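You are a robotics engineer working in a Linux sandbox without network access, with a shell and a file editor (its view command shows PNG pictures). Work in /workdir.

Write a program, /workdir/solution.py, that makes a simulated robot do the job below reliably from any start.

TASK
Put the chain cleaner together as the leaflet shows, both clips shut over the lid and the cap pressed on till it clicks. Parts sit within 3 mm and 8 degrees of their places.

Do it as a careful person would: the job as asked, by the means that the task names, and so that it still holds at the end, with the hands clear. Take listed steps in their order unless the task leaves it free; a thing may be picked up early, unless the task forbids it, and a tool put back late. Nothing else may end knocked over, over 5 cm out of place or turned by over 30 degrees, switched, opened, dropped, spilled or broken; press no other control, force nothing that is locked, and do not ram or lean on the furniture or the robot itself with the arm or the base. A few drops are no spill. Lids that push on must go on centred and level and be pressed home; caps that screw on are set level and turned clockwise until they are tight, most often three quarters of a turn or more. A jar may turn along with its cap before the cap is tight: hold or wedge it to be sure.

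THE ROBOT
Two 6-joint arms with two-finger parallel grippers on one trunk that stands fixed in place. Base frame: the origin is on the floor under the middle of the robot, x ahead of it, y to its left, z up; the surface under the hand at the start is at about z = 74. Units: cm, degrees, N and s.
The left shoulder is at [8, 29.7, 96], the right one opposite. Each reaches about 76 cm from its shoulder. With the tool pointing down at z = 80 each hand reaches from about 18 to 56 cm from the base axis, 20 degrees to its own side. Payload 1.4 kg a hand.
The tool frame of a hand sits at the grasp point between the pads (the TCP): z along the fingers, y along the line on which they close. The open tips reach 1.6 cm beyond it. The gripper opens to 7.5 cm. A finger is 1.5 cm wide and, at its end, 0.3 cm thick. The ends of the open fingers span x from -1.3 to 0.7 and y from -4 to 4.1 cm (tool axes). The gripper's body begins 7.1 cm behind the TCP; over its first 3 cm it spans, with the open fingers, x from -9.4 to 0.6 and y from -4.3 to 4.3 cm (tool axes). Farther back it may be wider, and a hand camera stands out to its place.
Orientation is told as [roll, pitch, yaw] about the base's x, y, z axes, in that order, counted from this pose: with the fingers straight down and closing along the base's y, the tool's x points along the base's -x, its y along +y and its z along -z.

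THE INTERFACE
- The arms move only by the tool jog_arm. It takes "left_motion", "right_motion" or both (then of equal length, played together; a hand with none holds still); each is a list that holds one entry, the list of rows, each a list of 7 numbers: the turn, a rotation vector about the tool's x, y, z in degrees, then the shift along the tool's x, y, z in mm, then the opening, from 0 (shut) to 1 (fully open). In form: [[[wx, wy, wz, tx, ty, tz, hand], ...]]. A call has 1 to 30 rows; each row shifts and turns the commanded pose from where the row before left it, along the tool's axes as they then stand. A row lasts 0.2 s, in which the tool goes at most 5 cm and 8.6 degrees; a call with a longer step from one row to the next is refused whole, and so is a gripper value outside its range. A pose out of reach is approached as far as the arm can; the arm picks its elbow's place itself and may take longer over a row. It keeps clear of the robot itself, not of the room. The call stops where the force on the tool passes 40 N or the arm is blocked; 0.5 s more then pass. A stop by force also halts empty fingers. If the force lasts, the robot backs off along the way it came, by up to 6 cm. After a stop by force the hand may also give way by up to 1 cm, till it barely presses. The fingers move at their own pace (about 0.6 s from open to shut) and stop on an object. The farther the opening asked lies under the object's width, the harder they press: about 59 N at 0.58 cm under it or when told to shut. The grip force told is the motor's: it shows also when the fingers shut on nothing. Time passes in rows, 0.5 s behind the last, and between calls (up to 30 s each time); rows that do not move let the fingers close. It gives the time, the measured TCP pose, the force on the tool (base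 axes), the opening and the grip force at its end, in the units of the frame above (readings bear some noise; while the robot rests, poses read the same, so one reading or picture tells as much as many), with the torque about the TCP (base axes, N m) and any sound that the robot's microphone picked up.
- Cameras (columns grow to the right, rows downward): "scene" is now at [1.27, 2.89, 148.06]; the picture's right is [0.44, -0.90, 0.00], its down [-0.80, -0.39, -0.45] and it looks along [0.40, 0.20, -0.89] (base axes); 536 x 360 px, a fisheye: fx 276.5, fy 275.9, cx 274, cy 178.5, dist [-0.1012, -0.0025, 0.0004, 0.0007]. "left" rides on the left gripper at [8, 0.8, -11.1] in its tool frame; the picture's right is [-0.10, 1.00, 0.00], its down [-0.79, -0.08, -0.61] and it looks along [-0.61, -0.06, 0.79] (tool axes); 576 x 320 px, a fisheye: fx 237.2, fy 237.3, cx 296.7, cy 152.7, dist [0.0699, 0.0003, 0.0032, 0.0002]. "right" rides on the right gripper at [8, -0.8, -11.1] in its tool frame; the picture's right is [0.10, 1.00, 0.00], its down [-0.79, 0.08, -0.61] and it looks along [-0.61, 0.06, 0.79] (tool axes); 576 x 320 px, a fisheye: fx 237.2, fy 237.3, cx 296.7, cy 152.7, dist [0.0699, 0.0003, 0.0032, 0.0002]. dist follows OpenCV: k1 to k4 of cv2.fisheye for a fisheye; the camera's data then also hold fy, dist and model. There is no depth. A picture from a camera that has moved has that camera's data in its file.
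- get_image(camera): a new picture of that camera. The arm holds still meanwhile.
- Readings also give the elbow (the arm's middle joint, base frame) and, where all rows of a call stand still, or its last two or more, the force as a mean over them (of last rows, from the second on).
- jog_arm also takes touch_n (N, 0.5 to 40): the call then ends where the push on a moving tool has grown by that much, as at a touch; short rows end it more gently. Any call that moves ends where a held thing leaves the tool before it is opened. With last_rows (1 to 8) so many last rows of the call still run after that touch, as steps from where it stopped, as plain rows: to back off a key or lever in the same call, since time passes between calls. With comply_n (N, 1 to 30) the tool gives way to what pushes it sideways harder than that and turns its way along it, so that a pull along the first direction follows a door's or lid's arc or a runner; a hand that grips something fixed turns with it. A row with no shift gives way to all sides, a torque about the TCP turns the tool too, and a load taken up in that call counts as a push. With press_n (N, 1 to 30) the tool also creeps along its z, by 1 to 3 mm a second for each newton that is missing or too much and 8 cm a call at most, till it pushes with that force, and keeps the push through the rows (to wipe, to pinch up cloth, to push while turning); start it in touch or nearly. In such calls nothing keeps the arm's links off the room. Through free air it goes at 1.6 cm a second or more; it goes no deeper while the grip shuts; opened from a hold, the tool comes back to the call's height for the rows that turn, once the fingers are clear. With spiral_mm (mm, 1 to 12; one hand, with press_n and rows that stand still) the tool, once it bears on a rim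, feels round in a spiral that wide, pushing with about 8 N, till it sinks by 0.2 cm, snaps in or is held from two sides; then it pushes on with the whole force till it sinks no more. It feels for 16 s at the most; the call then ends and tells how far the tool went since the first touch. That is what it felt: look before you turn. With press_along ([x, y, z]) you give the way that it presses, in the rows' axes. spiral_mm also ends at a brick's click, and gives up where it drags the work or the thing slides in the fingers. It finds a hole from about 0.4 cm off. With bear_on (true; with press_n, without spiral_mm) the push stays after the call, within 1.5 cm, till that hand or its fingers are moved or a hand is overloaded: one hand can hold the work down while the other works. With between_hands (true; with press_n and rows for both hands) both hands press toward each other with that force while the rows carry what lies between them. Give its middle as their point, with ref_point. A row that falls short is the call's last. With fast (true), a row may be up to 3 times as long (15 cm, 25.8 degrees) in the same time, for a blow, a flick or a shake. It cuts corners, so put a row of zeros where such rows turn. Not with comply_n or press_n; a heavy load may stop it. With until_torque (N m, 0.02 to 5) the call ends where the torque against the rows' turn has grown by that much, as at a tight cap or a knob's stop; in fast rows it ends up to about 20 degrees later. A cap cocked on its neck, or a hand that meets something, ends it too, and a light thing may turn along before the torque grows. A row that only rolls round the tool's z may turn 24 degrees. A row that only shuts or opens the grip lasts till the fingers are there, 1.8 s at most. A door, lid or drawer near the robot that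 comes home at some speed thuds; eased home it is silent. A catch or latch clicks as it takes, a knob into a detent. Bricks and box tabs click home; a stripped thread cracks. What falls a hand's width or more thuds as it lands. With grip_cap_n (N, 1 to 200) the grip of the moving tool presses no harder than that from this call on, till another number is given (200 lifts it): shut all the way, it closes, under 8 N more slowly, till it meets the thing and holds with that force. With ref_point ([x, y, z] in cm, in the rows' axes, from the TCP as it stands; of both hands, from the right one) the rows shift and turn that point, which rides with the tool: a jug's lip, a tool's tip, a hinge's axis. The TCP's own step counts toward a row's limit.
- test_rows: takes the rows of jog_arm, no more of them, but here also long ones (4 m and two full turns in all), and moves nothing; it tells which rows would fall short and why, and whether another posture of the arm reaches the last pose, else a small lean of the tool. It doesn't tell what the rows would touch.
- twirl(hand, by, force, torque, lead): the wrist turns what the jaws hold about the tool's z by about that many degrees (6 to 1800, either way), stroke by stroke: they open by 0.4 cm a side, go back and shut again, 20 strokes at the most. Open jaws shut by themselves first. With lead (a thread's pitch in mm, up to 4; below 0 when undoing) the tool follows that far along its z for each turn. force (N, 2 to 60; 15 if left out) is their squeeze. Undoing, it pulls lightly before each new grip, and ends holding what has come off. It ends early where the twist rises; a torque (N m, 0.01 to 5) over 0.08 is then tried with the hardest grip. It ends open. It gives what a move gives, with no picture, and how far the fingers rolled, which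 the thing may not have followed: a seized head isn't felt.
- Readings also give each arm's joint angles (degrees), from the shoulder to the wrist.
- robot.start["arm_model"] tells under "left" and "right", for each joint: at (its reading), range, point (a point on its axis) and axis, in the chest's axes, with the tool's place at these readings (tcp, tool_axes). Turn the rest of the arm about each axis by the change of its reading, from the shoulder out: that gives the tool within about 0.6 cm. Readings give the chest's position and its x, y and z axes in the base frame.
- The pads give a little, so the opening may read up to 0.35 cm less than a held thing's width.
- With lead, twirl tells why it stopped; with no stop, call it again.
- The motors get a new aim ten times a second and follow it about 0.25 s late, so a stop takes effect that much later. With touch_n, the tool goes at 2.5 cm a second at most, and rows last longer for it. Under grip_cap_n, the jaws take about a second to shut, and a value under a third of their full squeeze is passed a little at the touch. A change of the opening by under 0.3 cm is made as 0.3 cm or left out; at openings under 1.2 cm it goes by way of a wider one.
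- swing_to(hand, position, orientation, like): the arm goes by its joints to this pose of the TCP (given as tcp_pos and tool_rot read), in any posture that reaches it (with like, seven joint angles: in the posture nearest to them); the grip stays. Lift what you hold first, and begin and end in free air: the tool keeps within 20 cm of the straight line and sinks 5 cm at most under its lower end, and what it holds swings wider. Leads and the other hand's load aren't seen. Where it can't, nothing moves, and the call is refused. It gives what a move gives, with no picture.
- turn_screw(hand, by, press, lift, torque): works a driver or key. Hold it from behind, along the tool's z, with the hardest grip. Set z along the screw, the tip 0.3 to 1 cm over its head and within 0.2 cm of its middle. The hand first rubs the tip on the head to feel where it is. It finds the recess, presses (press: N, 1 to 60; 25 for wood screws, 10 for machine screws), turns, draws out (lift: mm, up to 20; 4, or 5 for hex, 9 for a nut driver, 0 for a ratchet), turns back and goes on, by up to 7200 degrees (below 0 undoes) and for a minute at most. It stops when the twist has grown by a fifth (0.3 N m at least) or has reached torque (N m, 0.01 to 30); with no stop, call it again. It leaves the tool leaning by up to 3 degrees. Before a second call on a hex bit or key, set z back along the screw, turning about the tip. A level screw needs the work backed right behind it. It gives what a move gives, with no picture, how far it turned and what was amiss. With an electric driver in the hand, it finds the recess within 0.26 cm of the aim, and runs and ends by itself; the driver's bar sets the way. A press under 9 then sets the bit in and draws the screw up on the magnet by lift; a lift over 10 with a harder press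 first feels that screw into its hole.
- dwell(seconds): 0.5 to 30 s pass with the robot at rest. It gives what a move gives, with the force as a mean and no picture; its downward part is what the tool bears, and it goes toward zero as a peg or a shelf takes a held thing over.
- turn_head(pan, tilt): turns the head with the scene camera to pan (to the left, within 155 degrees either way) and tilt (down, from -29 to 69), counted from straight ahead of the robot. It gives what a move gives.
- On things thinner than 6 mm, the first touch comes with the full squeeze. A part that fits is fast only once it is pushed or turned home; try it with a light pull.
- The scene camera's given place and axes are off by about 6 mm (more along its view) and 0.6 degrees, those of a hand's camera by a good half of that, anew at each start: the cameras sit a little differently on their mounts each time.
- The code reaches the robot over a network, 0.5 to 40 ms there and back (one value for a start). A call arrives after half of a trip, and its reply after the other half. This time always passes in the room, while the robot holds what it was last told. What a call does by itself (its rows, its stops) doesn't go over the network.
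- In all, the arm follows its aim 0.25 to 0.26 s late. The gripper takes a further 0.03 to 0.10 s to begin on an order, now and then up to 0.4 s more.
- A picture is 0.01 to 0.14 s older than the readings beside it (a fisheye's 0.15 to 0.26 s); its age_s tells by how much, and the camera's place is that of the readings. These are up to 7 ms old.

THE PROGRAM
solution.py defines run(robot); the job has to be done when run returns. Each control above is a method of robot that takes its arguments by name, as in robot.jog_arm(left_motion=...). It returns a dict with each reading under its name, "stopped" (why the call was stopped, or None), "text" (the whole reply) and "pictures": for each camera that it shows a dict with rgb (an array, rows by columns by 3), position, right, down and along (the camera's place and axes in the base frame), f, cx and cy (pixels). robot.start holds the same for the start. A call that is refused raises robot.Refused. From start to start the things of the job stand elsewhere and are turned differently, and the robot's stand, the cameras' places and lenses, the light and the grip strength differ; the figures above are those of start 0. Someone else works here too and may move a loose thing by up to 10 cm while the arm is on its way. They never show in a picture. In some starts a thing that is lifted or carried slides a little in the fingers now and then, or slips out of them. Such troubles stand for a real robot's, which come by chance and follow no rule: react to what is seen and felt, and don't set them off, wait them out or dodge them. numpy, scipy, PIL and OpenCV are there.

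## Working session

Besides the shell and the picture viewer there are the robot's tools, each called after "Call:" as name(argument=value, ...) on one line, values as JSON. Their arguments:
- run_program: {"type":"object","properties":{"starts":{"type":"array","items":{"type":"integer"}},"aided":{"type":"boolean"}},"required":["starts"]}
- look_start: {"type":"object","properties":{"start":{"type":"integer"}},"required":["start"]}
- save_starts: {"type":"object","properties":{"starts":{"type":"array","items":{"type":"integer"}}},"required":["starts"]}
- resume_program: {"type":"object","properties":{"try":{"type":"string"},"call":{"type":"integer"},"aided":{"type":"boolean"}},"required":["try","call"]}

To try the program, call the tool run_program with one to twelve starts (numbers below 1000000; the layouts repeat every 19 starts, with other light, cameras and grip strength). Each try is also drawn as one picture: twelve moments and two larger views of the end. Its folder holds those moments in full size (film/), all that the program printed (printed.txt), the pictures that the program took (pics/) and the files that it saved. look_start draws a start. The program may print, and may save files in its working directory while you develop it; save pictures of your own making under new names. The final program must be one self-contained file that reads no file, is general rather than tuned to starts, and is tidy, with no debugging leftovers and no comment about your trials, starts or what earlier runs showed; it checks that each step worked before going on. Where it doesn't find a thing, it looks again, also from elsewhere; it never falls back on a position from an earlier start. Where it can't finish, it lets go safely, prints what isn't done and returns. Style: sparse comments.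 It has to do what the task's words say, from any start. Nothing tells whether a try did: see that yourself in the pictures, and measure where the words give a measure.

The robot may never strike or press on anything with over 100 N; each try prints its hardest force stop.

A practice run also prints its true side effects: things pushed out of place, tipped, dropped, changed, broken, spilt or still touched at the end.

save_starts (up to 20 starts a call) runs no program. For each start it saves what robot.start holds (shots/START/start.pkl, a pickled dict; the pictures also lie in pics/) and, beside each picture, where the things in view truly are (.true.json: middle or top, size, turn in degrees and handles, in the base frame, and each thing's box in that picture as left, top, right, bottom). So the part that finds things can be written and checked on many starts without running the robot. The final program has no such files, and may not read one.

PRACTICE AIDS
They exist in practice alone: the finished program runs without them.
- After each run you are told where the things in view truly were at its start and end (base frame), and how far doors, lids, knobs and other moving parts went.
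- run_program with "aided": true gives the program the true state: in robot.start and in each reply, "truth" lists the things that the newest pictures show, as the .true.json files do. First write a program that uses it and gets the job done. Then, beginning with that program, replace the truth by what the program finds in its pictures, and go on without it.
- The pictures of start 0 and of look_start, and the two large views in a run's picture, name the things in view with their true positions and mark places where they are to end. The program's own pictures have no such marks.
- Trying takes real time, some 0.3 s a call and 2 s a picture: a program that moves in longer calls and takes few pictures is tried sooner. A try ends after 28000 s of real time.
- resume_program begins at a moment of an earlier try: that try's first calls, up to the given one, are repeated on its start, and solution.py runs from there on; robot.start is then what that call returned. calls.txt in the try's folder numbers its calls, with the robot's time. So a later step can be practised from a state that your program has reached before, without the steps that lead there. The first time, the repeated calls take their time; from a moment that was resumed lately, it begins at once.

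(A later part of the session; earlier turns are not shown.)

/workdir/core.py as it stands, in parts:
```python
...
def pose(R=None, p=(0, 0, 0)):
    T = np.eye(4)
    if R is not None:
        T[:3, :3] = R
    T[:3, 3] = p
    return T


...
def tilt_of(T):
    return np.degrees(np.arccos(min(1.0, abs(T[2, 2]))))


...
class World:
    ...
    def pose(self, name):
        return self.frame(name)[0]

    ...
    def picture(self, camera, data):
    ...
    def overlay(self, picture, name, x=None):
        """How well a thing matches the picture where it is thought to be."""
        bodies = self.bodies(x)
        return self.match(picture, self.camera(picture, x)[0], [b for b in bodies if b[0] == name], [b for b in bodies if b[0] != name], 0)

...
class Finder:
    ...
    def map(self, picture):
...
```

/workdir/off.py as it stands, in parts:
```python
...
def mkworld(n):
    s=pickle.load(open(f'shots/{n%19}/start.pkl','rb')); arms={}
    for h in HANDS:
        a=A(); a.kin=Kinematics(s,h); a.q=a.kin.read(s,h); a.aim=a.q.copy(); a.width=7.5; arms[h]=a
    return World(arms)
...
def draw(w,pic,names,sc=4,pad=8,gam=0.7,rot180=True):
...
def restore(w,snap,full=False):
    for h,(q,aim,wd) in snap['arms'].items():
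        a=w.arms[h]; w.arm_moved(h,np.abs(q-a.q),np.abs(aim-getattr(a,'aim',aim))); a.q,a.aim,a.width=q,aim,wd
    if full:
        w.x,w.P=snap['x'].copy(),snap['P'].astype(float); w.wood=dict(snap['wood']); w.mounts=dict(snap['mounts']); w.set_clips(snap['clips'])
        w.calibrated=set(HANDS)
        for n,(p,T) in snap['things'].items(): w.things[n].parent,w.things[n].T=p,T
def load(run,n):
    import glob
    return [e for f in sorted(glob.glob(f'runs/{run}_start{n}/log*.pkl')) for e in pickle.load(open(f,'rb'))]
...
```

Call:
run_program(starts=[146,1,2,4,5,14,17,18], aided=true)

```text
start 146: the program ran to its end; ended at 718 s after 384 calls; force stops 0; side effects: cs cog tipped; cs cog was pushed out of place; cc sponge is still touched; picture: runs/055_start146/film.png
truly, at the start (base frame, cm): blue cleaner tub middle [44.1, 18.9, 76.4], turned 97.0 degrees; round magnet middle [62.0, 5.6, 75.1], turned -118.0 degrees; yellow sponge middle [46.1, -9.6, 76.7], turned 161.0 degrees; brush wheel middle [62.4, 38.3, 75.6], turned 162.0 degrees; paddle wheel middle [62.2, 21.3, 75.6], turned 86.0 degrees; brush wheel middle [45.8, -0.6, 75.6], turned -149.0 degrees; clear cleaner lid middle [55.1, -2.8, 75.8], turned 97.0 degrees; black handle middle [52.7, 28.0, 75.1], turned -4.0 degrees; orange filler cap middle [39.7, -1.0, 74.6], turned -141.0 degrees; seventeen tooth sprocket middle [28.3, -41.2, 77.7], turned -68.0 degrees; back orange clip middle [38.9, 19.1, 77.6], turned to 80.0 degrees (shut 0.0, open 80.0); blue spacer middle [27.3, -50.7, 77.1], turned -90.0 degrees; fourteen tooth sprocket middle [38.5, -39.6, 77.7], turned -74.0 degrees; blue spacer middle [33.7, -50.7, 77.1], turned -90.0 degrees; nineteen tooth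 sprocket middle [28.5, -31.0, 77.7], turned -104.0 degrees; front orange clip middle [46.8, 20.1, 77.6], turned to 80.0 degrees (shut 0.0, open 80.0)
truly, at the end (base frame, cm): blue cleaner tub middle [36.1, 18.0, 76.4], turned -20.0 degrees; round magnet middle [62.0, 5.6, 75.1], turned -118.0 degrees; yellow sponge middle [29.8, 0.6, 79.7], turned 120.0 degrees; paddle wheel middle [62.2, 21.3, 75.6], turned 86.0 degrees; brush wheel middle [45.8, -0.6, 75.6], turned -149.0 degrees; clear cleaner lid middle [55.1, -2.8, 75.8], turned 97.0 degrees; orange filler cap middle [39.7, -1.0, 74.6], turned -141.0 degrees; front orange clip middle [35.9, 15.0, 77.6], turned to 80.3 degrees (shut 0.0, open 80.0); twenty-one tooth sprocket middle [28.9, -19.6, 77.7], turned -107.0 degrees; sixteen tooth sprocket middle [40.2, -18.5, 77.3], turned -132.0 degrees; back orange clip middle [38.7, 22.5, 77.6], turned to 80.4 degrees (shut 0.0, open 80.0); seventeen tooth sprocket middle [28.3, -41.2, 77.7], turned -68.0 degrees; blue spacer middle [27.3, -50.7, 77.1], turned -90.0 degrees; blue spacer middle [33.7, -50.7, 77.1], turned -90.0 degrees; nineteen tooth sprocket middle [28.5, -31.0, 77.7], turned -104.0 degrees; thirteen tooth sprocket middle [49.5, -20.2, 77.7], turned -112.0 degrees
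truly, parts that move: back orange clip turns from 0 (shut) to 80 (open) degrees: 80 at the start, 80 to 80.4 on the way, 80.4 at the end; front orange clip turns from 0 (shut) to 80 (open) degrees: 80 at the start, 80 to 80.3 on the way, 80.3 at the end

start 1: the program ran to its end; ended at 787 s after 412 calls; force stops 0; side effects: cc sponge is still touched; picture: runs/055_start1/film.png
truly, at the start (base frame, cm): blue cleaner tub middle [41.3, 4.5, 76.4], turned -72.0 degrees; round magnet middle [47.4, 11.3, 75.1], turned -45.0 degrees; yellow sponge middle [76.6, 20.2, 76.7], turned 49.0 degrees; brush wheel middle [38.8, 41.4, 75.6], turned 32.0 degrees; paddle wheel middle [47.9, 18.5, 75.6], turned 114.0 degrees; brush wheel middle [40.5, 27.7, 75.6], turned -17.0 degrees; clear cleaner lid middle [60.0, 9.4, 75.8], turned -47.0 degrees; black handle middle [22.6, 27.0, 75.1], turned 180.0 degrees; orange filler cap middle [46.8, -8.4, 74.6], turned -160.0 degrees; front orange clip middle [38.8, 2.8, 77.6], turned to 80.0 degrees (shut 0.0, open 80.0); back orange clip middle [46.4, 5.3, 77.6], turned to 80.0 degrees (shut 0.0, open 80.0); scrap tray middle [25.7, 41.0, 75.1], turned -45.0 degrees; new seal middle [17.1, 44.7, 74.5], turned -45.0 degrees; leaflet middle [61.1, 41.4, 87.3], turned -42.0 degrees; worn seal middle [22.8, 50.4, 74.5], turned -45.0 degrees; twenty-one tooth sprocket middle [55.5, -21.7, 77.7], turned -62.0 degrees
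truly, at the end (base frame, cm): blue cleaner tub middle [34.8, 18.3, 76.4], turned -20.0 degrees; round magnet middle [47.4, 11.4, 75.1], turned -45.0 degrees; yellow sponge middle [28.9, 1.5, 79.7], turned -29.0 degrees; paddle wheel middle [47.9, 18.5, 75.6], turned 114.0 degrees; brush wheel middle [40.5, 27.7, 75.6], turned -17.0 degrees; clear cleaner lid middle [60.0, 9.4, 75.8], turned -47.0 degrees; black handle middle [22.6, 27.0, 75.1], turned 180.0 degrees; orange filler cap middle [46.8, -8.4, 74.6], turned -160.0 degrees; front orange clip middle [34.6, 15.3, 77.6], turned to 80.1 degrees (shut 0.0, open 80.0); back orange clip middle [37.3, 22.8, 77.6], turned to 80.1 degrees (shut 0.0, open 80.0); twenty-one tooth sprocket middle [55.5, -21.7, 77.7], turned -62.0 degrees; sixteen tooth sprocket middle [63.3, -13.6, 77.7], turned -74.0 degrees; thirteen tooth sprocket middle [70.5, -7.6, 77.7], turned -67.0 degrees
truly, parts that move: front orange clip turns from 0 (shut) to 80 (open) degrees: 80 at the start, 80 to 80.1 on the way, 80.1 at the end; back orange clip turns from 0 (shut) to 80 (open) degrees: 80 at the start, 80 to 80.1 on the way, 80.1 at the end

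start 2: the program ran to its end; ended at 683 s after 334 calls; force stops 0; side effects: cc sponge is still touched; picture: runs/055_start2/film.png
truly, at the start (base frame, cm): blue cleaner tub middle [47.9, 12.6, 76.4], turned -102.0 degrees; round magnet middle [46.9, -7.2, 75.1], turned -11.0 degrees; yellow sponge middle [51.0, -11.8, 76.7], turned 169.0 degrees; brush wheel middle [46.9, 25.2, 75.6], turned -42.0 degrees; paddle wheel middle [64.4, 31.5, 75.6], turned 179.0 degrees; brush wheel middle [58.2, 14.2, 75.6], turned 90.0 degrees; clear cleaner lid middle [57.3, -7.0, 75.8], turned -89.0 degrees; black handle middle [60.3, 5.4, 75.1], turned 98.0 degrees; seventeen tooth sprocket middle [28.3, -41.2, 77.7], turned -68.0 degrees; blue spacer middle [27.3, -50.7, 77.1], turned -90.0 degrees; fourteen tooth sprocket middle [38.5, -39.6, 77.7], turned -74.0 degrees; blue spacer middle [33.7, -50.7, 77.1], turned -90.0 degrees; nineteen tooth sprocket middle [28.5, -31.0, 77.7], turned -104.0 degrees; blue spacer middle [40.1, -50.7, 77.1], turned -90.0 degrees; front orange clip middle [44.9, 12.4, 77.6], turned to 80.0 degrees (shut 0.0, open 80.0); fifteen tooth sprocket middle [39.1, -29.4, 77.7], turned -83.0 degrees
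truly, at the end (base frame, cm): blue cleaner tub middle [34.5, 18.8, 76.4], turned -17.0 degrees; round magnet middle [46.9, -7.2, 75.1], turned -11.0 degrees; yellow sponge middle [29.0, 1.3, 79.4], turned 152.0 degrees; brush wheel middle [46.9, 25.2, 75.6], turned -42.0 degrees; paddle wheel middle [61.5, 25.2, 75.7], turned -76.0 degrees; brush wheel middle [58.2, 14.2, 75.6], turned 90.0 degrees; clear cleaner lid middle [57.3, -7.0, 75.8], turned -89.0 degrees; black handle middle [60.3, 5.4, 75.1], turned 98.0 degrees; orange filler cap middle [63.6, 0.5, 74.6], turned -71.0 degrees; front orange clip middle [34.4, 15.8, 77.6], turned to 80.1 degrees (shut 0.0, open 80.0); twenty-one tooth sprocket middle [28.9, -19.6, 77.7], turned -107.0 degrees; back orange clip middle [36.8, 23.4, 77.6], turned to 80.2 degrees (shut 0.0, open 80.0); sixteen tooth sprocket middle [40.1, -19.4, 77.7], turned -119.0 degrees; seventeen tooth sprocket middle [28.3, -41.2, 77.7], turned -68.0 degrees; blue spacer middle [27.3, -50.7, 77.1], turned -90.0 degrees; nineteen tooth sprocket middle [28.5, -31.0, 77.7], turned -104.0 degrees
truly, parts that move: front orange clip turns from 0 (shut) to 80 (open) degrees: 80 at the start, 80 to 80.1 on the way, 80.1 at the end; back orange clip turns from 0 (shut) to 80 (open) degrees: 80 at the start, 80 to 80.2 on the way, 80.2 at the end

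start 4: the program ran to its end; ended at 635 s after 311 calls; force stops 0; side effects: cc sponge is still touched; picture: runs/055_start4/film.png
truly, at the start (base frame, cm): blue cleaner tub middle [55.2, 32.0, 76.4], turned -112.0 degrees; round magnet middle [43.4, 17.2, 75.1], turned -96.0 degrees; yellow sponge middle [38.6, 14.2, 76.7], turned 91.0 degrees; paddle wheel middle [51.4, 11.8, 75.6], turned -33.0 degrees; brush wheel middle [37.2, 39.5, 75.6], turned 131.0 degrees; clear cleaner lid middle [60.8, 10.0, 75.8], turned 80.0 degrees; black handle middle [41.0, 32.0, 75.1], turned 94.0 degrees; orange filler cap middle [62.7, -5.1, 74.6], turned 130.0 degrees; twenty-one tooth sprocket middle [28.9, -9.6, 77.7], turned -107.0 degrees; sixteen tooth sprocket middle [40.1, -9.4, 77.7], turned -119.0 degrees; nineteen tooth sprocket middle [28.5, -21.0, 77.7], turned -104.0 degrees; fifteen tooth sprocket middle [39.1, -19.4, 77.7], turned -83.0 degrees; sprocket board middle [38.7, -20.0, 76.0], turned -90.0 degrees; thirteen tooth sprocket middle [49.5, -10.2, 77.7], turned -112.0 degrees; front orange clip middle [52.2, 32.2, 77.6], turned to 80.0 degrees (shut 0.0, open 80.0); twelve tooth sprocket middle [48.7, -19.8, 77.7], turned -121.0 degrees
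truly, at the end (base frame, cm): blue cleaner tub middle [29.8, 20.4, 76.4], turned -1.0 degrees; yellow sponge middle [29.5, 6.1, 79.7], turned 150.0 degrees; brush wheel middle [71.9, 46.9, 75.6], turned 99.0 degrees; paddle wheel middle [51.4, 11.8, 75.6], turned -33.0 degrees; clear cleaner lid middle [60.8, 10.0, 75.8], turned 80.0 degrees; black handle middle [41.0, 32.0, 75.1], turned 94.0 degrees; orange filler cap middle [62.7, -5.1, 74.6], turned 130.0 degrees; front orange clip middle [30.6, 17.5, 77.6], turned to 81.2 degrees (shut 0.0, open 80.0); twenty-one tooth sprocket middle [28.9, -9.6, 77.7], turned -107.0 degrees; sixteen tooth sprocket middle [40.1, -9.4, 77.7], turned -119.0 degrees; back orange clip middle [30.7, 25.5, 77.6], turned to 81.6 degrees (shut 0.0, open 80.0); thirteen tooth sprocket middle [49.5, -10.2, 77.7], turned -112.0 degrees; blue spacer middle [27.3, -40.7, 77.1], turned -90.0 degrees; nineteen tooth sprocket middle [28.5, -21.0, 77.7], turned -104.0 degrees; fifteen tooth sprocket middle [39.1, -19.4, 77.7], turned -83.0 degrees; sprocket board middle [38.7, -20.0, 76.0], turned -90.0 degrees
truly, parts that move: front orange clip turns from 0 (shut) to 80 (open) degrees: 80 at the start, 80 to 81.2 on the way, 81.2 at the end; back orange clip turns from 0 (shut) to 80 (open) degrees: 80 at the start, 80 to 81.6 on the way, 81.6 at the end

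start 5: the program ran to its end; ended at 778 s after 467 calls; force stops 0; side effects: cc sponge is still touched; picture: runs/055_start5/film.png
truly, at the start (base frame, cm): blue cleaner tub middle [53.1, 7.5, 76.4], turned 166.0 degrees; round magnet middle [58.9, -11.3, 75.1], turned -148.0 degrees; yellow sponge middle [55.9, -2.5, 76.7], turned 148.0 degrees; brush wheel middle [45.5, -2.9, 75.6], turned -119.0 degrees; paddle wheel middle [39.8, 3.9, 75.6], turned -178.0 degrees; brush wheel middle [39.0, 20.8, 75.6], turned 177.0 degrees; clear cleaner lid middle [31.1, -9.4, 75.8], turned 53.0 degrees; black handle middle [48.8, 22.4, 75.1], turned -30.0 degrees; orange filler cap middle [40.9, 12.6, 74.6], turned -45.0 degrees; seventeen tooth sprocket middle [23.3, -46.2, 77.7], turned -68.0 degrees; fourteen tooth sprocket middle [33.5, -44.6, 77.7], turned -74.0 degrees; nineteen tooth sprocket middle [23.5, -36.0, 77.7], turned -104.0 degrees; blue spacer middle [28.7, -55.7, 77.1], turned -90.0 degrees; blue spacer middle [22.3, -55.7, 77.1], turned -90.0 degrees; fifteen tooth sprocket middle [34.1, -34.4, 77.7], turned -83.0 degrees; blue spacer middle [35.1, -55.7, 77.1], turned -90.0 degrees
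truly, at the end (base frame, cm): blue cleaner tub middle [36.5, 28.8, 76.4], turned 0.0 degrees; round magnet middle [58.9, -11.3, 75.1], turned -148.0 degrees; yellow sponge middle [32.0, 53.6, 79.6], turned -60.0 degrees; brush wheel middle [45.5, -2.9, 75.6], turned -119.0 degrees; paddle wheel middle [39.8, 3.9, 75.6], turned -178.0 degrees; brush wheel middle [39.0, 20.8, 75.6], turned 177.0 degrees; clear cleaner lid middle [29.5, 3.8, 75.8], turned 89.0 degrees; black handle middle [48.8, 22.4, 75.1], turned -30.0 degrees; orange filler cap middle [45.1, 9.4, 74.6], turned -41.0 degrees; new seal middle [43.7, 49.5, 74.5], turned -90.0 degrees; scrap tray middle [47.2, 40.8, 75.1], turned -90.0 degrees; worn seal middle [51.7, 49.5, 74.5], turned -90.0 degrees; seventeen tooth sprocket middle [23.3, -46.2, 77.7], turned -68.0 degrees; nineteen tooth sprocket middle [23.5, -36.0, 77.7], turned -104.0 degrees; blue spacer middle [22.3, -55.7, 77.1], turned -90.0 degrees; fourteen tooth sprocket middle [33.5, -44.6, 77.7], turned -74.0 degrees
truly, parts that move: back orange clip turns from 0 (shut) to 80 (open) degrees: 80 at the start, 80 to 80.3 on the way, 80.3 at the end; front orange clip turns from 0 (shut) to 80 (open) degrees: 80 at the start, 80 to 80.3 on the way, 80.3 at the end

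start 14: the program ran to its end; ended at 796 s after 476 calls; force stops 0; side effects: none; picture: runs/055_start14/film.png
truly, at the start (base frame, cm): blue cleaner tub middle [44.8, 26.8, 76.4], turned -179.0 degrees; round magnet middle [48.1, 13.3, 75.1], turned 70.0 degrees; yellow sponge middle [30.2, 20.7, 76.7], turned 32.0 degrees; brush wheel middle [35.1, 37.1, 75.6], turned 31.0 degrees; paddle wheel middle [52.4, 38.8, 75.6], turned 22.0 degrees; brush wheel middle [32.9, 49.8, 75.6], turned -43.0 degrees; clear cleaner lid middle [59.0, 8.3, 75.8], turned 72.0 degrees; black handle middle [55.1, 47.5, 75.1], turned -35.0 degrees; orange filler cap middle [45.0, 38.5, 74.6], turned -167.0 degrees; twenty-one tooth sprocket middle [23.9, -4.6, 77.7], turned -107.0 degrees; sixteen tooth sprocket middle [35.1, -4.4, 77.7], turned -119.0 degrees; fifteen tooth sprocket middle [34.1, -14.4, 77.7], turned -83.0 degrees; nineteen tooth sprocket middle [23.5, -16.0, 77.7], turned -104.0 degrees; thirteen tooth sprocket middle [44.5, -5.2, 77.7], turned -112.0 degrees; sprocket board middle [33.7, -15.0, 76.0], turned -90.0 degrees; twelve tooth sprocket middle [43.7, -14.8, 77.7], turned -121.0 degrees
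truly, at the end (base frame, cm): blue cleaner tub middle [41.1, 24.9, 76.4], turned -7.0 degrees; round magnet middle [48.1, 13.3, 75.1], turned 70.0 degrees; yellow sponge middle [42.4, 4.6, 75.0], turned 16.0 degrees; brush wheel middle [35.1, 37.1, 75.6], turned 31.0 degrees; paddle wheel middle [52.4, 38.8, 75.6], turned 22.0 degrees; brush wheel middle [32.9, 49.8, 75.6], turned -43.0 degrees; clear cleaner lid middle [59.0, 8.3, 75.8], turned 72.0 degrees; black handle middle [55.1, 47.5, 75.1], turned -35.0 degrees; orange filler cap middle [45.0, 38.5, 74.6], turned -167.0 degrees; thirteen tooth sprocket middle [44.5, -5.2, 77.7], turned -112.0 degrees; sixteen tooth sprocket middle [35.1, -4.4, 77.7], turned -119.0 degrees; twelve tooth sprocket middle [43.7, -14.8, 77.7], turned -121.0 degrees; fifteen tooth sprocket middle [34.1, -14.4, 77.7], turned -83.0 degrees; sprocket board middle [33.7, -15.0, 76.0], turned -90.0 degrees; twenty-one tooth sprocket middle [23.9, -4.6, 77.7], turned -107.0 degrees; front orange clip middle [41.6, 22.0, 77.6], turned to 80.3 degrees (shut 0.0, open 80.0)
truly, parts that move: front orange clip turns from 0 (shut) to 80 (open) degrees: 80 at the start, 80 to 80.3 on the way, 80.3 at the end; back orange clip turns from 0 (shut) to 80 (open) degrees: 80 at the start, 80 to 80.3 on the way, 80.3 at the end

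start 17: the program ran to its end; ended at 702 s after 365 calls; force stops 0; side effects: cc sponge is still touched; picture: runs/055_start17/film.png
truly, at the start (base frame, cm): blue cleaner tub middle [41.2, 14.0, 76.4], turned 7.0 degrees; round magnet middle [49.7, 2.4, 75.1], turned 75.0 degrees; yellow sponge middle [56.7, -11.2, 76.7], turned 18.0 degrees; brush wheel middle [40.9, 25.7, 75.6], turned 146.0 degrees; paddle wheel middle [52.0, 22.2, 75.6], turned -4.0 degrees; brush wheel middle [48.5, 36.3, 75.6], turned -94.0 degrees; clear cleaner lid middle [33.2, 1.4, 75.8], turned 12.0 degrees; black handle middle [27.3, 34.5, 75.1], turned 19.0 degrees; orange filler cap middle [57.8, 16.2, 74.6], turned -121.0 degrees; back orange clip middle [41.5, 19.2, 77.6], turned to 80.0 degrees (shut 0.0, open 80.0); twenty-one tooth sprocket middle [23.9, -14.6, 77.7], turned -107.0 degrees; sixteen tooth sprocket middle [35.1, -14.4, 77.7], turned -119.0 degrees; front orange clip middle [42.4, 11.3, 77.6], turned to 80.0 degrees (shut 0.0, open 80.0); thirteen tooth sprocket middle [44.5, -15.2, 77.7], turned -112.0 degrees; fifteen tooth sprocket middle [34.1, -24.4, 77.7], turned -83.0 degrees; nineteen tooth sprocket middle [23.5, -26.0, 77.7], turned -104.0 degrees
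truly, at the end (base frame, cm): blue cleaner tub middle [37.8, 15.1, 76.4], turned -24.0 degrees; round magnet middle [49.7, 2.4, 75.1], turned 75.0 degrees; yellow sponge middle [45.1, 3.8, 79.6], turned 120.0 degrees; paddle wheel middle [52.0, 22.2, 75.6], turned -4.0 degrees; brush wheel middle [48.5, 36.3, 75.6], turned -94.0 degrees; clear cleaner lid middle [33.2, 1.4, 75.8], turned 12.0 degrees; orange filler cap middle [57.8, 16.2, 74.6], turned -121.0 degrees; front orange clip middle [37.4, 12.1, 77.6], turned to 80.1 degrees (shut 0.0, open 80.0); back orange clip middle [40.6, 19.4, 77.6], turned to 80.1 degrees (shut 0.0, open 80.0); thirteen tooth sprocket middle [44.5, -15.2, 77.7], turned -112.0 degrees; sixteen tooth sprocket middle [35.1, -14.4, 77.7], turned -119.0 degrees; blue spacer middle [22.3, -45.7, 77.1], turned -90.0 degrees; seventeen tooth sprocket middle [23.3, -36.2, 77.7], turned -68.0 degrees; blue spacer middle [28.7, -45.7, 77.1], turned -90.0 degrees; twenty-one tooth sprocket middle [23.9, -14.6, 77.7], turned -107.0 degrees; blue spacer middle [35.1, -45.7, 77.1], turned -90.0 degrees
truly, parts that move: back orange clip turns from 0 (shut) to 80 (open) degrees: 80 at the start, 80 to 80.1 on the way, 80.1 at the end; front orange clip turns from 0 (shut) to 80 (open) degrees: 80 at the start, 80 to 80.1 on the way, 80.1 at the end

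start 18: the program ran to its end; ended at 1041 s after 531 calls; force stops 0; side effects: cs cog tipped; cs cog was pushed out of place; cc sponge is still touched; picture: runs/055_start18/film.png
truly, at the start (base frame, cm): blue cleaner tub middle [43.2, 18.4, 76.4], turned -160.0 degrees; round magnet middle [48.6, 4.7, 75.1], turned -113.0 degrees; yellow sponge middle [65.0, 24.3, 76.7], turned 115.0 degrees; brush wheel middle [61.1, 42.9, 75.6], turned 20.0 degrees; paddle wheel middle [59.2, 26.8, 75.6], turned 13.0 degrees; brush wheel middle [36.4, 43.0, 75.6], turned -60.0 degrees; clear cleaner lid middle [60.3, 1.8, 75.8], turned -72.0 degrees; black handle middle [51.0, 31.9, 75.1], turned -64.0 degrees; twenty-one tooth sprocket middle [28.9, -9.6, 77.7], turned -107.0 degrees; front orange clip middle [41.4, 20.9, 77.6], turned to 80.0 degrees (shut 0.0, open 80.0); sixteen tooth sprocket middle [40.1, -9.4, 77.7], turned -119.0 degrees; nineteen tooth sprocket middle [28.5, -21.0, 77.7], turned -104.0 degrees; fifteen tooth sprocket middle [39.1, -19.4, 77.7], turned -83.0 degrees; back orange clip middle [44.1, 13.4, 77.6], turned to 80.0 degrees (shut 0.0, open 80.0); thirteen tooth sprocket middle [49.5, -10.2, 77.7], turned -112.0 degrees; sprocket board middle [38.7, -20.0, 76.0], turned -90.0 degrees
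truly, at the end (base frame, cm): blue cleaner tub middle [34.8, 17.7, 76.4], turned -20.0 degrees; round magnet middle [48.6, 4.7, 75.1], turned -113.0 degrees; yellow sponge middle [30.1, 53.0, 79.7], turned 120.0 degrees; brush wheel middle [61.1, 42.9, 75.6], turned 20.0 degrees; paddle wheel middle [59.2, 26.8, 75.6], turned 13.0 degrees; brush wheel middle [36.4, 43.0, 75.6], turned -60.0 degrees; clear cleaner lid middle [60.3, 1.8, 75.8], turned -72.0 degrees; black handle middle [51.0, 31.9, 75.1], turned -64.0 degrees; new seal middle [48.7, 64.5, 74.5], turned -90.0 degrees; scrap tray middle [52.2, 55.8, 75.1], turned -90.0 degrees; blue spacer middle [27.3, -40.7, 77.1], turned -90.0 degrees; blue spacer middle [33.7, -40.7, 77.1], turned -90.0 degrees; seventeen tooth sprocket middle [28.3, -31.2, 77.7], turned -68.0 degrees; worn seal middle [56.7, 64.5, 74.5], turned -90.0 degrees; spacer board middle [33.7, -47.0, 75.7], turned -90.0 degrees; back orange clip middle [37.4, 22.2, 77.6], turned to 80.3 degrees (shut 0.0, open 80.0)
truly, parts that move: front orange clip turns from 0 (shut) to 80 (open) degrees: 80 at the start, 80 to 80.5 on the way, 80.5 at the end; back orange clip turns from 0 (shut) to 80 (open) degrees: 80 at the start, 80 to 80.3 on the way, 80.3 at the end
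```

```bash
cd /workdir && for s in 146 1 2 4 5 14 17 18; do echo "== $s"; grep "move \|FAILED\|DROPPED\|ALL DONE\|Failed:" runs/055_start$s/log.txt | sed 's/array//; s/the //g' | cut -c1-110; done
```

```text
== 146
  move tub left 0.8 [35.6 19.2] -20
  move sponge right 0.1 [29.  1.] 0
DROPPED 0 105 [ 30.8 -12.7  76.3] (([32.6, -9. , 75. ]), 162.0, 90)
  move sponge left 1.1 [34. 51.] 120
DROPPED 1 160 [44.5  4.7 76.3] (([43.2,  8.3, 75. ]), 58.0, 90)
  move sponge right 2.5 [29.  1.] -60
DROPPED 2 221 [ 43.  -12.6  76.5] (([ 40.4, -13.4,  75.6]), -90.0, 95)
  move sponge right 5.0 [29.  1.] -60
DROPPED 3 289 [ 43.5 -10.1  76.5] (([42.8, -6.4, 75. ]), -162.0, 90)
  move sponge right 4.0 [29.  1.] -60
DROPPED 4 345 [32.9  3.4 76.4] (([34.6,  6.9, 75. ]), -14.0, 90)
  move sponge right 0.9 [29.  1.] -60
ALL DONE
== 1
  move tub left 0.1 [35.6 19.2] -20
  move sponge left 8.8 [39.   3.5] -150
  FAILED left arm stopped: stopped in row 6 (left hand): held thing left tool; commanded pose is now measured 
  move sponge left 9.4 [36.5  1. ] -150
DROPPED 0 133 [45.9  0.2 76.4] (([41.7, -0.3, 75. ]), 161.0, 90)
  move sponge right 2.1 [29.  1.] -30
DROPPED 1 182 [46.6  5.  76.4] (([47.2,  8.4, 76.2]), -104.0, 61)
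  move sponge right 1.0 [29.  1.] -30
  FAILED right hand cannot reach there
  move sponge left 1.0 [29.  1.] 30
DROPPED 2 260 [31.  -5.5 76.4] (([33.8, -2.8, 75. ]), -13.0, 90)
  move sponge left 2.2 [29.  1.] 30
DROPPED 3 314 [42.6 -8.  76. ] (([44.2, -3.8, 75. ]), 113.0, 90)
  move sponge left 2.2 [29.  1.] 30
DROPPED 4 373 [37.   3.1 76.4] (([37. ,  7.1, 75. ]), 174.0, 90)
  move sponge right 1.0 [29.  1.] -30
ALL DONE
== 2
  move tub left 0.3 [35.6 19.2] -20
  move sponge right 0.2 [29.  1.] 0
DROPPED 0 117 [41.4  3.6 76.4] (([41.2,  7.9, 75. ]), -4.0, 90)
  move sponge right 1.0 [29.  1.] -30
DROPPED 1 163 [41.8 32.  76.4] (([36.7, 34.7, 75. ]), -70.0, 90)
  move sponge left 3.5 [34. 51.] 120
DROPPED 2 212 [41.  26.9 76.5] (([37.2, 30.9, 75. ]), 39.0, 90)
  move sponge left 1.4 [34. 51.] 120
DROPPED 3 251 [45.7 28.8 76.5] (([42.8, 34. , 75. ]), 15.0, 90)
  move sponge left 1.4 [34. 51.] 120
DROPPED 4 291 [49.5 12.6 76.6] (([48.6, 17.7, 75. ]), 0.0, 90)
  move sponge right 1.4 [29.  1.] -30
ALL DONE
== 4
  move magnet left 0.0 [36.5 48.5] 120
  move tub left 0.8 [38.3 23.1] -12
DROPPED 0 94 [46.  13.5 76.5] (([44.6, 10.5, 75. ]), 168.0, 90)
  move sponge right 3.8 [29.  6.] -30
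DROPPED 1 141 [41.4  4.7 76.5] (([37.9,  5.5, 75. ]), 68.0, 90)
  move sponge left 3.2 [29.   3.5] 30
DROPPED 2 185 [42.5  7.6 76.4] (([44.1, 11.1, 75. ]), 165.0, 90)
  move sponge left 1.6 [29.   3.5] 30
DROPPED 3 231 [45.  -1.3 76.6] (([46.,  3., 75.]), 175.0, 90)
  move sponge left 1.3 [29.   3.5] 30
DROPPED 4 272 [46.8  3.5 76.2] (([44. ,  1.3, 75. ]), 129.0, 90)
  move sponge right 3.8 [29.  6.] -30
ALL DONE
== 5
  move tub left 0.5 [31.5 48.5] -60
  move tub left 1.0 [36. 30.] 0
  move sponge left 0.5 [31.5  6. ] -30
DROPPED 0 123 [37.6  9.8 76.3] (([35.7,  7. , 75. ]), -79.0, 90)
  move sponge right 1.6 [26.5  8.5] -60
DROPPED 1 174 [30.   8.  76.5] (([32.1, 11.7, 75. ]), 142.0, 90)
  move sponge right 1.2 [26.5  8.5] -60
DROPPED 2 221 [39.6 -7.6 76.4] (([37. , -9.7, 75. ]), 56.0, 90)
  move lid right 0.2 [29.   3.5] 90
  FAILED sponge is out of reach
  move sponge right 4.8 [29. -9.] -30
DROPPED 3 306 [ 26.4 -13.5  76.1] (([ 28.6, -10.2,  75. ]), 132.0, 90)
  move sponge left 3.5 [31.5 53.5] 120
DROPPED 4 364 [45.6 -7.5 76.5] (([41.9, -7. , 75. ]), -101.0, 90)
  move sponge left 2.1 [31.5 53.5] 120
ALL DONE
== 14
  move tub left 0.0 [41.5 23.5] 60
  move tub left 0.5 [40.2 25.2] -8
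DROPPED 0 106 [37.9  8.8 76.5] (([36.2,  8. , 75. ]), -98.0, 90)
  move sponge left 5.9 [29.  6.] 30
DROPPED 1 153 [44.5  7.9 76.5] (([43.1,  6.3, 75. ]), -38.0, 90)
  move sponge right 3.8 [36.5  6. ] 150
  FAILED something lies under sponge
DROPPED 2 218 [45.4 17.3 76.4] (([45. , 13.9, 75. ]), 167.0, 90)
  move sponge right 4.2 [36.5  6. ] 150
DROPPED 3 266 [42.6  1.  76.4] (([42.4,  4.6, 75. ]), 16.0, 90)
  move sponge right 4.2 [36.5  6. ] 150
  FAILED sponge is not where it was
  move sponge right 4.8 [36.5  6. ] 150
  FAILED sponge is not where it was
  move sponge right 5.5 [36.5  6. ] 150
  FAILED sponge is not where it was
  move sponge right 5.1 [36.5  6. ] 150
  FAILED sponge is not where it was
  move sponge right 5.8 [36.5  6. ] 150
  FAILED sponge is not where it was
  move sponge right 7.2 [36.5  6. ] 150
  FAILED sponge is not where it was
== 17
  move tub left 0.0 [37.5 15.9] -24
  move sponge right 0.2 [29.  -6.5] 90
DROPPED 0 101 [36.7 32.8 76.3] (([36. , 29.4, 75. ]), 166.0, 90)
  move sponge left 2.6 [31.5 53.5] 120
DROPPED 1 142 [47.2 19.  76.3] (([47. , 22.8, 75. ]), 14.0, 90)
  move sponge left 9.1 [38.8 42.2] -30
  move sponge left 2.1 [31.5 53.5] 120
DROPPED 2 220 [35.7 30.  76.3] (([34.3, 33.6, 75. ]), -90.0, 90)
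  move sponge left 1.7 [31.5 53.5] 120
DROPPED 3 260 [35.6 21.5 76.5] (([36.1, 25.4, 75. ]), -172.0, 90)
  move sponge left 2.4 [31.5 53.5] 120
DROPPED 4 307 [45.   3.  76.4] (([44.9,  6.8, 75. ]), 4.0, 90)
  move sponge right 2.1 [44.   3.5] -60
ALL DONE
== 18
  move tub left 0.1 [36.5 18.5] -90
  move tub left 0.6 [35.6 19.2] -20
  move sponge left 1.9 [36.5 53.5] -90
DROPPED 0 143 [32.3  6.  76.3] (([31.4,  9.3, 75. ]), -179.0, 90)
  move sponge right 4.0 [36.5  3.5] 150
DROPPED 1 193 [43.9  3.9 76. ] (([40.9,  6.7, 75. ]), -149.0, 90)
  move sponge right 3.7 [36.5  3.5] 150
DROPPED 2 243 [45.7  0.7 76.2] (([45.4,  4.5, 75. ]), 174.0, 90)
  move sponge right 4.4 [36.5  3.5] 150
DROPPED 3 292 [40.8  8.9 76.3] (([36.9,  6.5, 75. ]), -54.0, 90)
  move sponge right 1.2 [36.5  3.5] 150
DROPPED 4 338 [43.3 -4.5 76.5] (([39. , -4.1, 75.6]), 90.0, 90)
  FAILED sponge was not found
  move sponge left 3.5 [31.5 53.5] 120
ALL DONE
```

```bash
cd /workdir && export OMP_NUM_THREADS=1 OPENBLAS_NUM_THREADS=1 && cat > t99.py <<'E'
from off import *
for n in (146,18):
    last={}
    for e in load('055',n):
        if e[0]=='pic':
            for t in e[4] or []:
                if 'sprocket' in t['name']:
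                    v=(tuple(t['centre']),t['yaw'],t.get('tilt',0))
                    if t['name'] in last and last[t['name']][0]!=v: print(n,t['name'],last[t['name']],'->',v,e[5])
                    last[t['name']]=(v,e[5])
E
python3 t99.py
```

```text
146 sixteen tooth sprocket (((40.1, -19.4, 77.7), -119.0, 0), 239) -> ((40.2, -19.4, 77.7), -130.0, 0) 247
146 sixteen tooth sprocket (((40.2, -19.4, 77.7), -130.0, 0), 247) -> ((40.2, -18.5, 77.3), -131.0, 41) 249
146 sixteen tooth sprocket (((40.2, -18.5, 77.3), -131.0, 41), 249) -> ((40.2, -18.5, 77.3), -131.0, 43) 252
146 sixteen tooth sprocket (((40.2, -18.5, 77.3), -131.0, 43), 252) -> ((40.2, -18.5, 77.3), -132.0, 41) 260
18 sixteen tooth sprocket (((40.1, -9.4, 77.7), -119.0, 0), 494) -> ((39.4, -9.3, 78.8), -133.0, 36) 496
18 sixteen tooth sprocket (((39.4, -9.3, 78.8), -133.0, 36), 496) -> ((39.2, -9.1, 77.4), -128.0, 45) 500
18 sixteen tooth sprocket (((39.2, -9.1, 77.4), -128.0, 45), 500) -> ((39.2, -9.1, 77.4), -133.0, 45) 508
```

```bash
cd /workdir && export OMP_NUM_THREADS=1 OPENBLAS_NUM_THREADS=1 && grep -v "stops so far\|  view\|checkpoint" runs/055_start14/log.txt | grep -m1 -A60 "DROPPED 3" | cut -c1-160
```

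```text
DROPPED 3 266 [42.6  1.  76.4] (array([42.4,  4.6, 75. ]), 16.0, 90)
STEP fetch ('sponge',) 0
      [268] l magnet 0.74 lid 0.98 err [-7.4 -0.2 -0. ] 0.0
      identify sponge [42.4  1.7] 100 0.89 1.81 [-1.  0.  0.]
      identify sponge [41.4  7.3] 15 0.67 1.09 [0. 1. 0.]
      identify sponge [41.3  4.3] -10 0.57 0.68 
      identify sponge [40.2  6.2] 102 0.48 0.86 
      route left -50 24 40.6
  move sponge right 4.2 [36.5  6. ] 150
      [275] r sponge 0.76 err [-5.9 -1.6 -0.6] 86.5
      MOVED sponge 0.49 0.55
      [277] r sponge 0.60 err [-7.6  3.1 -0.6] 85.9
      [280] r sponge 0.00 tub 0.97 err [-6.1  0.9 -0.6] 85.6
    LOST sponge
  FAILED the sponge is not where it was
STEP fetch ('sponge',) 1
      [285] r tub 0.95 magnet 0.86 paddle 0.45 handle 0.61 lid 0.94 err [-9.4  0.2 -0.1] 1.3
      identify sponge [42.3  1.9] 102 0.89 1.83 [-1.  0.  0.]
      identify sponge [41.5  2.4] 42 0.72 0.85 
      identify sponge [41.4  2.5] 98 0.72 1.02 
      identify sponge [40.4  6.1] 30 0.68 0.95 [0. 1. 0.]
  move sponge right 4.8 [36.5  6. ] 150
      [296] r sponge 0.78 err [-6.2 -0.4 -0.6] 86.4
      [298] r sponge 0.57 err [-6.2 -0.4 -0.6] 86.3
      [303] r sponge 0.00 err [-6.2 -0.4 -0.6] 86.3
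    LOST sponge
  FAILED the sponge is not where it was
STEP fetch ('sponge',) 2
      [314] l tub 0.87 magnet 0.80 paddle 0.54 handle 0.86 lid 0.96 cap 0.83 err [-9.5  0.3 -0.1] 1.3
      identify sponge [42.4  1.9] 102 0.91 1.89 [-1.  0.  0.]
      identify sponge [40.8  5.1] 13 0.68 1.0 
      identify sponge [40.5  6.9] 10 0.65 1.11 [0. 1. 0.]
      route left -50 23 37.1
  move sponge right 5.5 [36.5  6. ] 150
      [321] r sponge 0.80 err [-5.6 -0.5 -0.6] 86.3
      [323] r sponge 0.64 err [-5.6 -0.5 -0.6] 86.2
      [325] r sponge 0.00 err [-5.6 -0.5 -0.6] 86.2
    LOST sponge
  FAILED the sponge is not where it was
STEP fetch ('sponge',) 3
      [336] l magnet 0.65 lid 0.98 err [-7.4  0.1 -0. ] 0.0
      identify sponge [42.5  1.7] 102 0.9 1.86 [-1.  0.  0.]
      identify sponge [41.2  3.8] 123 0.65 0.78 
      identify sponge [41.4  7.5] 13 0.64 1.08 [0. 1. 0.]
      identify sponge [41.2  4. ] -2 0.63 0.8 
      identify sponge [40.2  2.9] 18 0.62 0.98 [-1.  0.  0.]
      identify sponge [40.  3.] 95 0.52 0.75 [0. 1. 0.]
      route left -50 24 36.4
  move sponge right 5.1 [36.5  6. ] 150
      [343] r sponge 0.83 err [-5.6 -1.  -0.6] 86.5
      [345] r sponge 0.57 err [-5.9 -0.9 -0.6] 86.4
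      [347] r sponge 0.00 err [-5.9 -0.9 -0.6] 86.4
    LOST sponge
  FAILED the sponge is not where it was
STEP fetch ('sponge',) 4
      [358] l tub 0.89 brush 1 0.72 paddle 0.66 handle 0.87 lid 0.97 cap 0.85 err [-9.5  0.3 -0.1] 1.2
      identify sponge [42.5  1.9] 102 0.89 1.88 [-1.  0.  0.]
      identify sponge [40.5  6.8] 13 0.64 1.12 [0. 1. 0.]
      identify sponge [40.9  5.1] 100 0.57 0.76 
      route left -50 24 35.7
  move sponge right 5.8 [36.5  6. ] 150
```

```bash
cd /workdir && export OMP_NUM_THREADS=1 OPENBLAS_NUM_THREADS=1 && cat > t96.py <<'E'
from off import *
run,n=sys.argv[1],int(sys.argv[2]); w=mkworld(n); ims=[]; names=sys.argv[3].split(',')
for e in load(run,n):
    if e[0]=='pic' and e[5] in map(int,sys.argv[4:]):
        restore(w,e[6] if len(e)>6 else e[3],True); pic=w.picture(e[1],e[2])
        ims.append(draw(w,pic,names,sc=1.2,pad=None)); print(e[5],w.pose(e[1])[:3,3],tilt_of(w.pose(e[1])), w.overlay(pic,names[0]), pic.wood, w.wood[e[1]])
if len(ims)%2: ims.append(ims[0]*0)
cv2.imwrite('tmp/s.png',np.vstack([np.hstack(ims[i:i+2]) for i in range(0,len(ims),2)]))
E
python3 t96.py 055 14 sponge,tub,right 275 277 280 303; cat src/d_picture.py
```

```text
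275 [42.625  1.605 79.716] 40.28493740548947 (0.8473965311215697, array([0., 0.]), np.float64(1.0)) [ 0.233 -0.414  4.29 ] [ 0.233 -0.414  4.309]
277 [42.32   1.362 77.338] 39.78005895160137 (0.3544927763264503, array([0., 0.]), np.float64(1.0)) [ 0.233 -0.414  4.314] [ 0.233 -0.414  4.309]
280 [42.517  1.937 75.985] 40.02105331090532 (0.004476504559019117, array([0., 0.]), np.float64(1.0)) [ 0.233 -0.414  4.281] [ 0.233 -0.414  4.309]
303 [42.367  1.845 75.929] 40.284689753102455 (0.004089755685187675, array([0., 0.]), np.float64(1.0)) [ 0.233 -0.414  4.164] [ 0.233 -0.414  4.309]


# ---------------------------------------------------------------- pictures

SHINY = ("steel", "mirror")
USUAL_WOOD = np.float32([0.25, -0.37, 4.5])


class Picture:
    """A fisheye picture, with colours told relative to the table's wood."""

    def __init__(self, data, wood=None):
        self.focal = np.array([data["f"], data["fy"]], float)
        self.middle = np.array([data["cx"], data["cy"]], float) - 0.5
        self.dist = np.array(data["dist"], float)
        self.lens = np.zeros(4)
        axes = np.array([data["right"], data["down"], data["along"]]).T
        self.given = pose(Rotation.from_matrix(axes).as_matrix(), data["position"])
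        self.rgb = cv2.GaussianBlur(data["rgb"].astype(np.float32), (0, 0), 0.6)
        self.size = np.array(self.rgb.shape[1::-1])
        log = np.log(self.rgb + 6)
        tone = np.dstack([log[..., 0] - log[..., 1], log[..., 2] - log[..., 1], log.mean(2)])
        self.wood = self.find_wood(tone, wood)
        self.red, self.blue, self.light = np.moveaxis(tone - (USUAL_WOOD if self.wood is None else self.wood), 2, 0)
        self.maps = {}

    def find_wood(self, tone, known):
        uv = np.mgrid[:self.size[0]:4, :self.size[1]:4].reshape(2, -1).T
        spot = on_plane(self.given, self.ray(uv), TABLE)
        uv = uv[(np.linalg.norm(spot[:, :2] - (43, 10), axis=1) < 22) & self.shows(uv)]
        tones = tone[uv[:, 1], uv[:, 0]]
        if known is None:
            tones = tones[tones[:, 0] - tones[:, 1] > 0.15]
        else:
            tones = tones[np.abs(tones[:, :2] - known[:2]).max(1) < 0.12]
        if len(tones) < 200:
            return known
        wood = np.median(tones, 0)
        return wood if known is None else np.r_[known[:2], wood[2]]

    def project(self, p, lens=None):
        lens = self.lens if lens is None else lens
        r = np.hypot(p[..., 0], p[..., 1]) + 1e-9
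        t = np.arctan2(r, p[..., 2])
        return p[..., :2] * (t * self.stretch(t, lens) / r)[..., None] * self.focal + self.middle + lens[2:]

    def stretch(self, t, lens):
        k, u = self.dist, t * t
        return 1 + lens[0] + u * (k[0] + lens[1] + u * (k[1] + u * (k[2] + u * k[3])))

    def ray(self, uv):
        m = (np.asarray(uv, float) - self.middle - self.lens[2:]) / self.focal
        d = np.linalg.norm(m, axis=-1) + 1e-9
        t = d
        for _ in range(8):
            t = np.minimum(d / self.stretch(t, self.lens), 1.6)
        return np.concatenate([m * (np.sin(t) / d)[..., None], np.cos(t)[..., None]], -1)

    def shows(self, uv, border=3):
        inside = ((uv >= border) & (uv < self.size - border - 1)).all(-1)
        return inside & (np.linalg.norm(uv - self.middle, axis=-1) < 255)

    def pixels(self):
        return np.moveaxis(np.mgrid[:self.size[1], :self.size[0]][::-1], 0, 2)

    def likeness(self, colour):
        if colour not in self.maps:
            self.maps[colour] = self.classify(colour).astype(np.float32)
        return self.maps[colour]

    def classify(self, colour):
        red, blue, light = self.red, self.blue, self.light
        cool = blue - red

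        def over(value, limit, soft):
            return sigmoid((value - limit) / soft)

        if colour == "blue":
            return over(cool, 0.85, 0.1)
        if colour == "clear":
            return over(cool, 0.42, 0.06) * over(-cool, -1.5, 0.1) * over(light, -0.45, 0.1)
        if colour == "yellow":
            return over(-blue - 1.5 * red, 0.2, 0.04) * over(-red - 0.05 * blue, -0.08, 0.025) * over(-blue, 0.03, 0.03)
        if colour == "orange":
            return over(red, 0.17, 0.03) * over(-blue, -0.1, 0.05)
        if colour == "paint":
            return np.maximum(over(cool, 0.62, 0.03) * over(-light, 0.2, 0.03), over(red, 0.45, 0.03))
        if colour == "wood":
            return over(-np.abs(red + 0.6 * blue), -0.1, 0.02) * over(-np.abs(blue), -0.2, 0.03) * over(light, -0.9, 0.1)
        if colour == "table":
            red, blue = (cv2.GaussianBlur(m, (0, 0), 1.2) for m in (red, blue))
            return over(-np.abs(red + 0.3 * blue), -0.045, 0.008) * over(-np.abs(blue + 0.02), -0.09, 0.01)
        if colour in SHINY:
            near = [cv2.medianBlur(np.uint8(np.clip(128 + 100 * m, 0, 255)), 31) / 100 - 1.28 for m in (cool, light)]
            if colour == "steel":
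                return over(cool - np.minimum(near[0], 0.08), 0.13, 0.03) * over(-cool, -0.95, 0.08) * over(light, -0.8, 0.1)
            return over(near[1] - light, 0.1, 0.04) * over(-np.abs(cool + 0.15), -0.28, 0.04) * over(light, -1.2, 0.1)
        neutral = over(cool, 0.13, 0.05) * over(-cool, -0.9, 0.08)
        if colour == "black":
            return np.maximum(neutral, over(-np.abs(cool), -0.9, 0.08) * over(-light, 1.0, 0.1)) * over(-light, 0.3, 0.1)
        if colour == "gloss":
            black = self.likeness("black")
            return np.minimum(1, 0.5 * black + 0.7 * neutral * ndimage.maximum_filter(black, 3 if self.camera == "scene" else 21))
        if colour == "pale":
            return neutral * over(light, -0.55, 0.1)
        if colour == "paper":
            return over(cool, 0.25, 0.05) * over(light, 0.3, 0.05)
        return neutral * over(cool, 0.22, 0.05) * over(-light, -0.3, 0.1)

    def find_edges(self, uv, normal, reach, colour, outline):
        """The best edge within reach along each normal: its offset and a weight."""
        s = np.arange(-reach - 2, reach + 2.01, 0.5)
        path = uv[:, None] + s[None, :, None] * normal[:, None]
        rgb, like = sample(self.rgb, path), sample(self.likeness(colour), path)
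        step, hue = rgb[:, 5:-3] - rgb[:, 3:-5], unit(rgb[:, 4:-4] + 5)
        before, after, s = like[:, :-8], like[:, 8:], s[4:-4]
        if colour in SHINY:
            fits = np.ones_like(before)
        else:
            fits = np.where(outline[:, None], before * (1 - 0.85 * after), before * after)
            step -= 0.6 * outline[:, None, None] * hue * (step * hue).sum(2, keepdims=True)
        g = np.linalg.norm(step, axis=2)
        score = np.zeros_like(g)
        score[:, 1:-1] = (g[:, 1:-1] >= g[:, 2:]) & (g[:, 1:-1] > g[:, :-2])
        score *= fits * g * g / (g * g + (12 if colour == "gloss" else 40))
        i = np.arange(len(uv))
        j = (score * np.sqrt(g) * np.exp(-0.7 * (s / reach) ** 2)).argmax(1).clip(1, len(s) - 2)
        a, b, c = g[i, j - 1], g[i, j], g[i, j + 1]
        return s[j] + 0.25 * np.clip((a - c) / (a - 2 * b + c - 1e-6), -1, 1), score[i, j] * (score[i, j] > 0.12)


def on_plane(camera, rays, z):
    d = rays @ camera[:3, :3].T
    return camera[:3, 3] + d * ((z - camera[2, 3]) / np.minimum(d[..., 2:], -1e-3))
```

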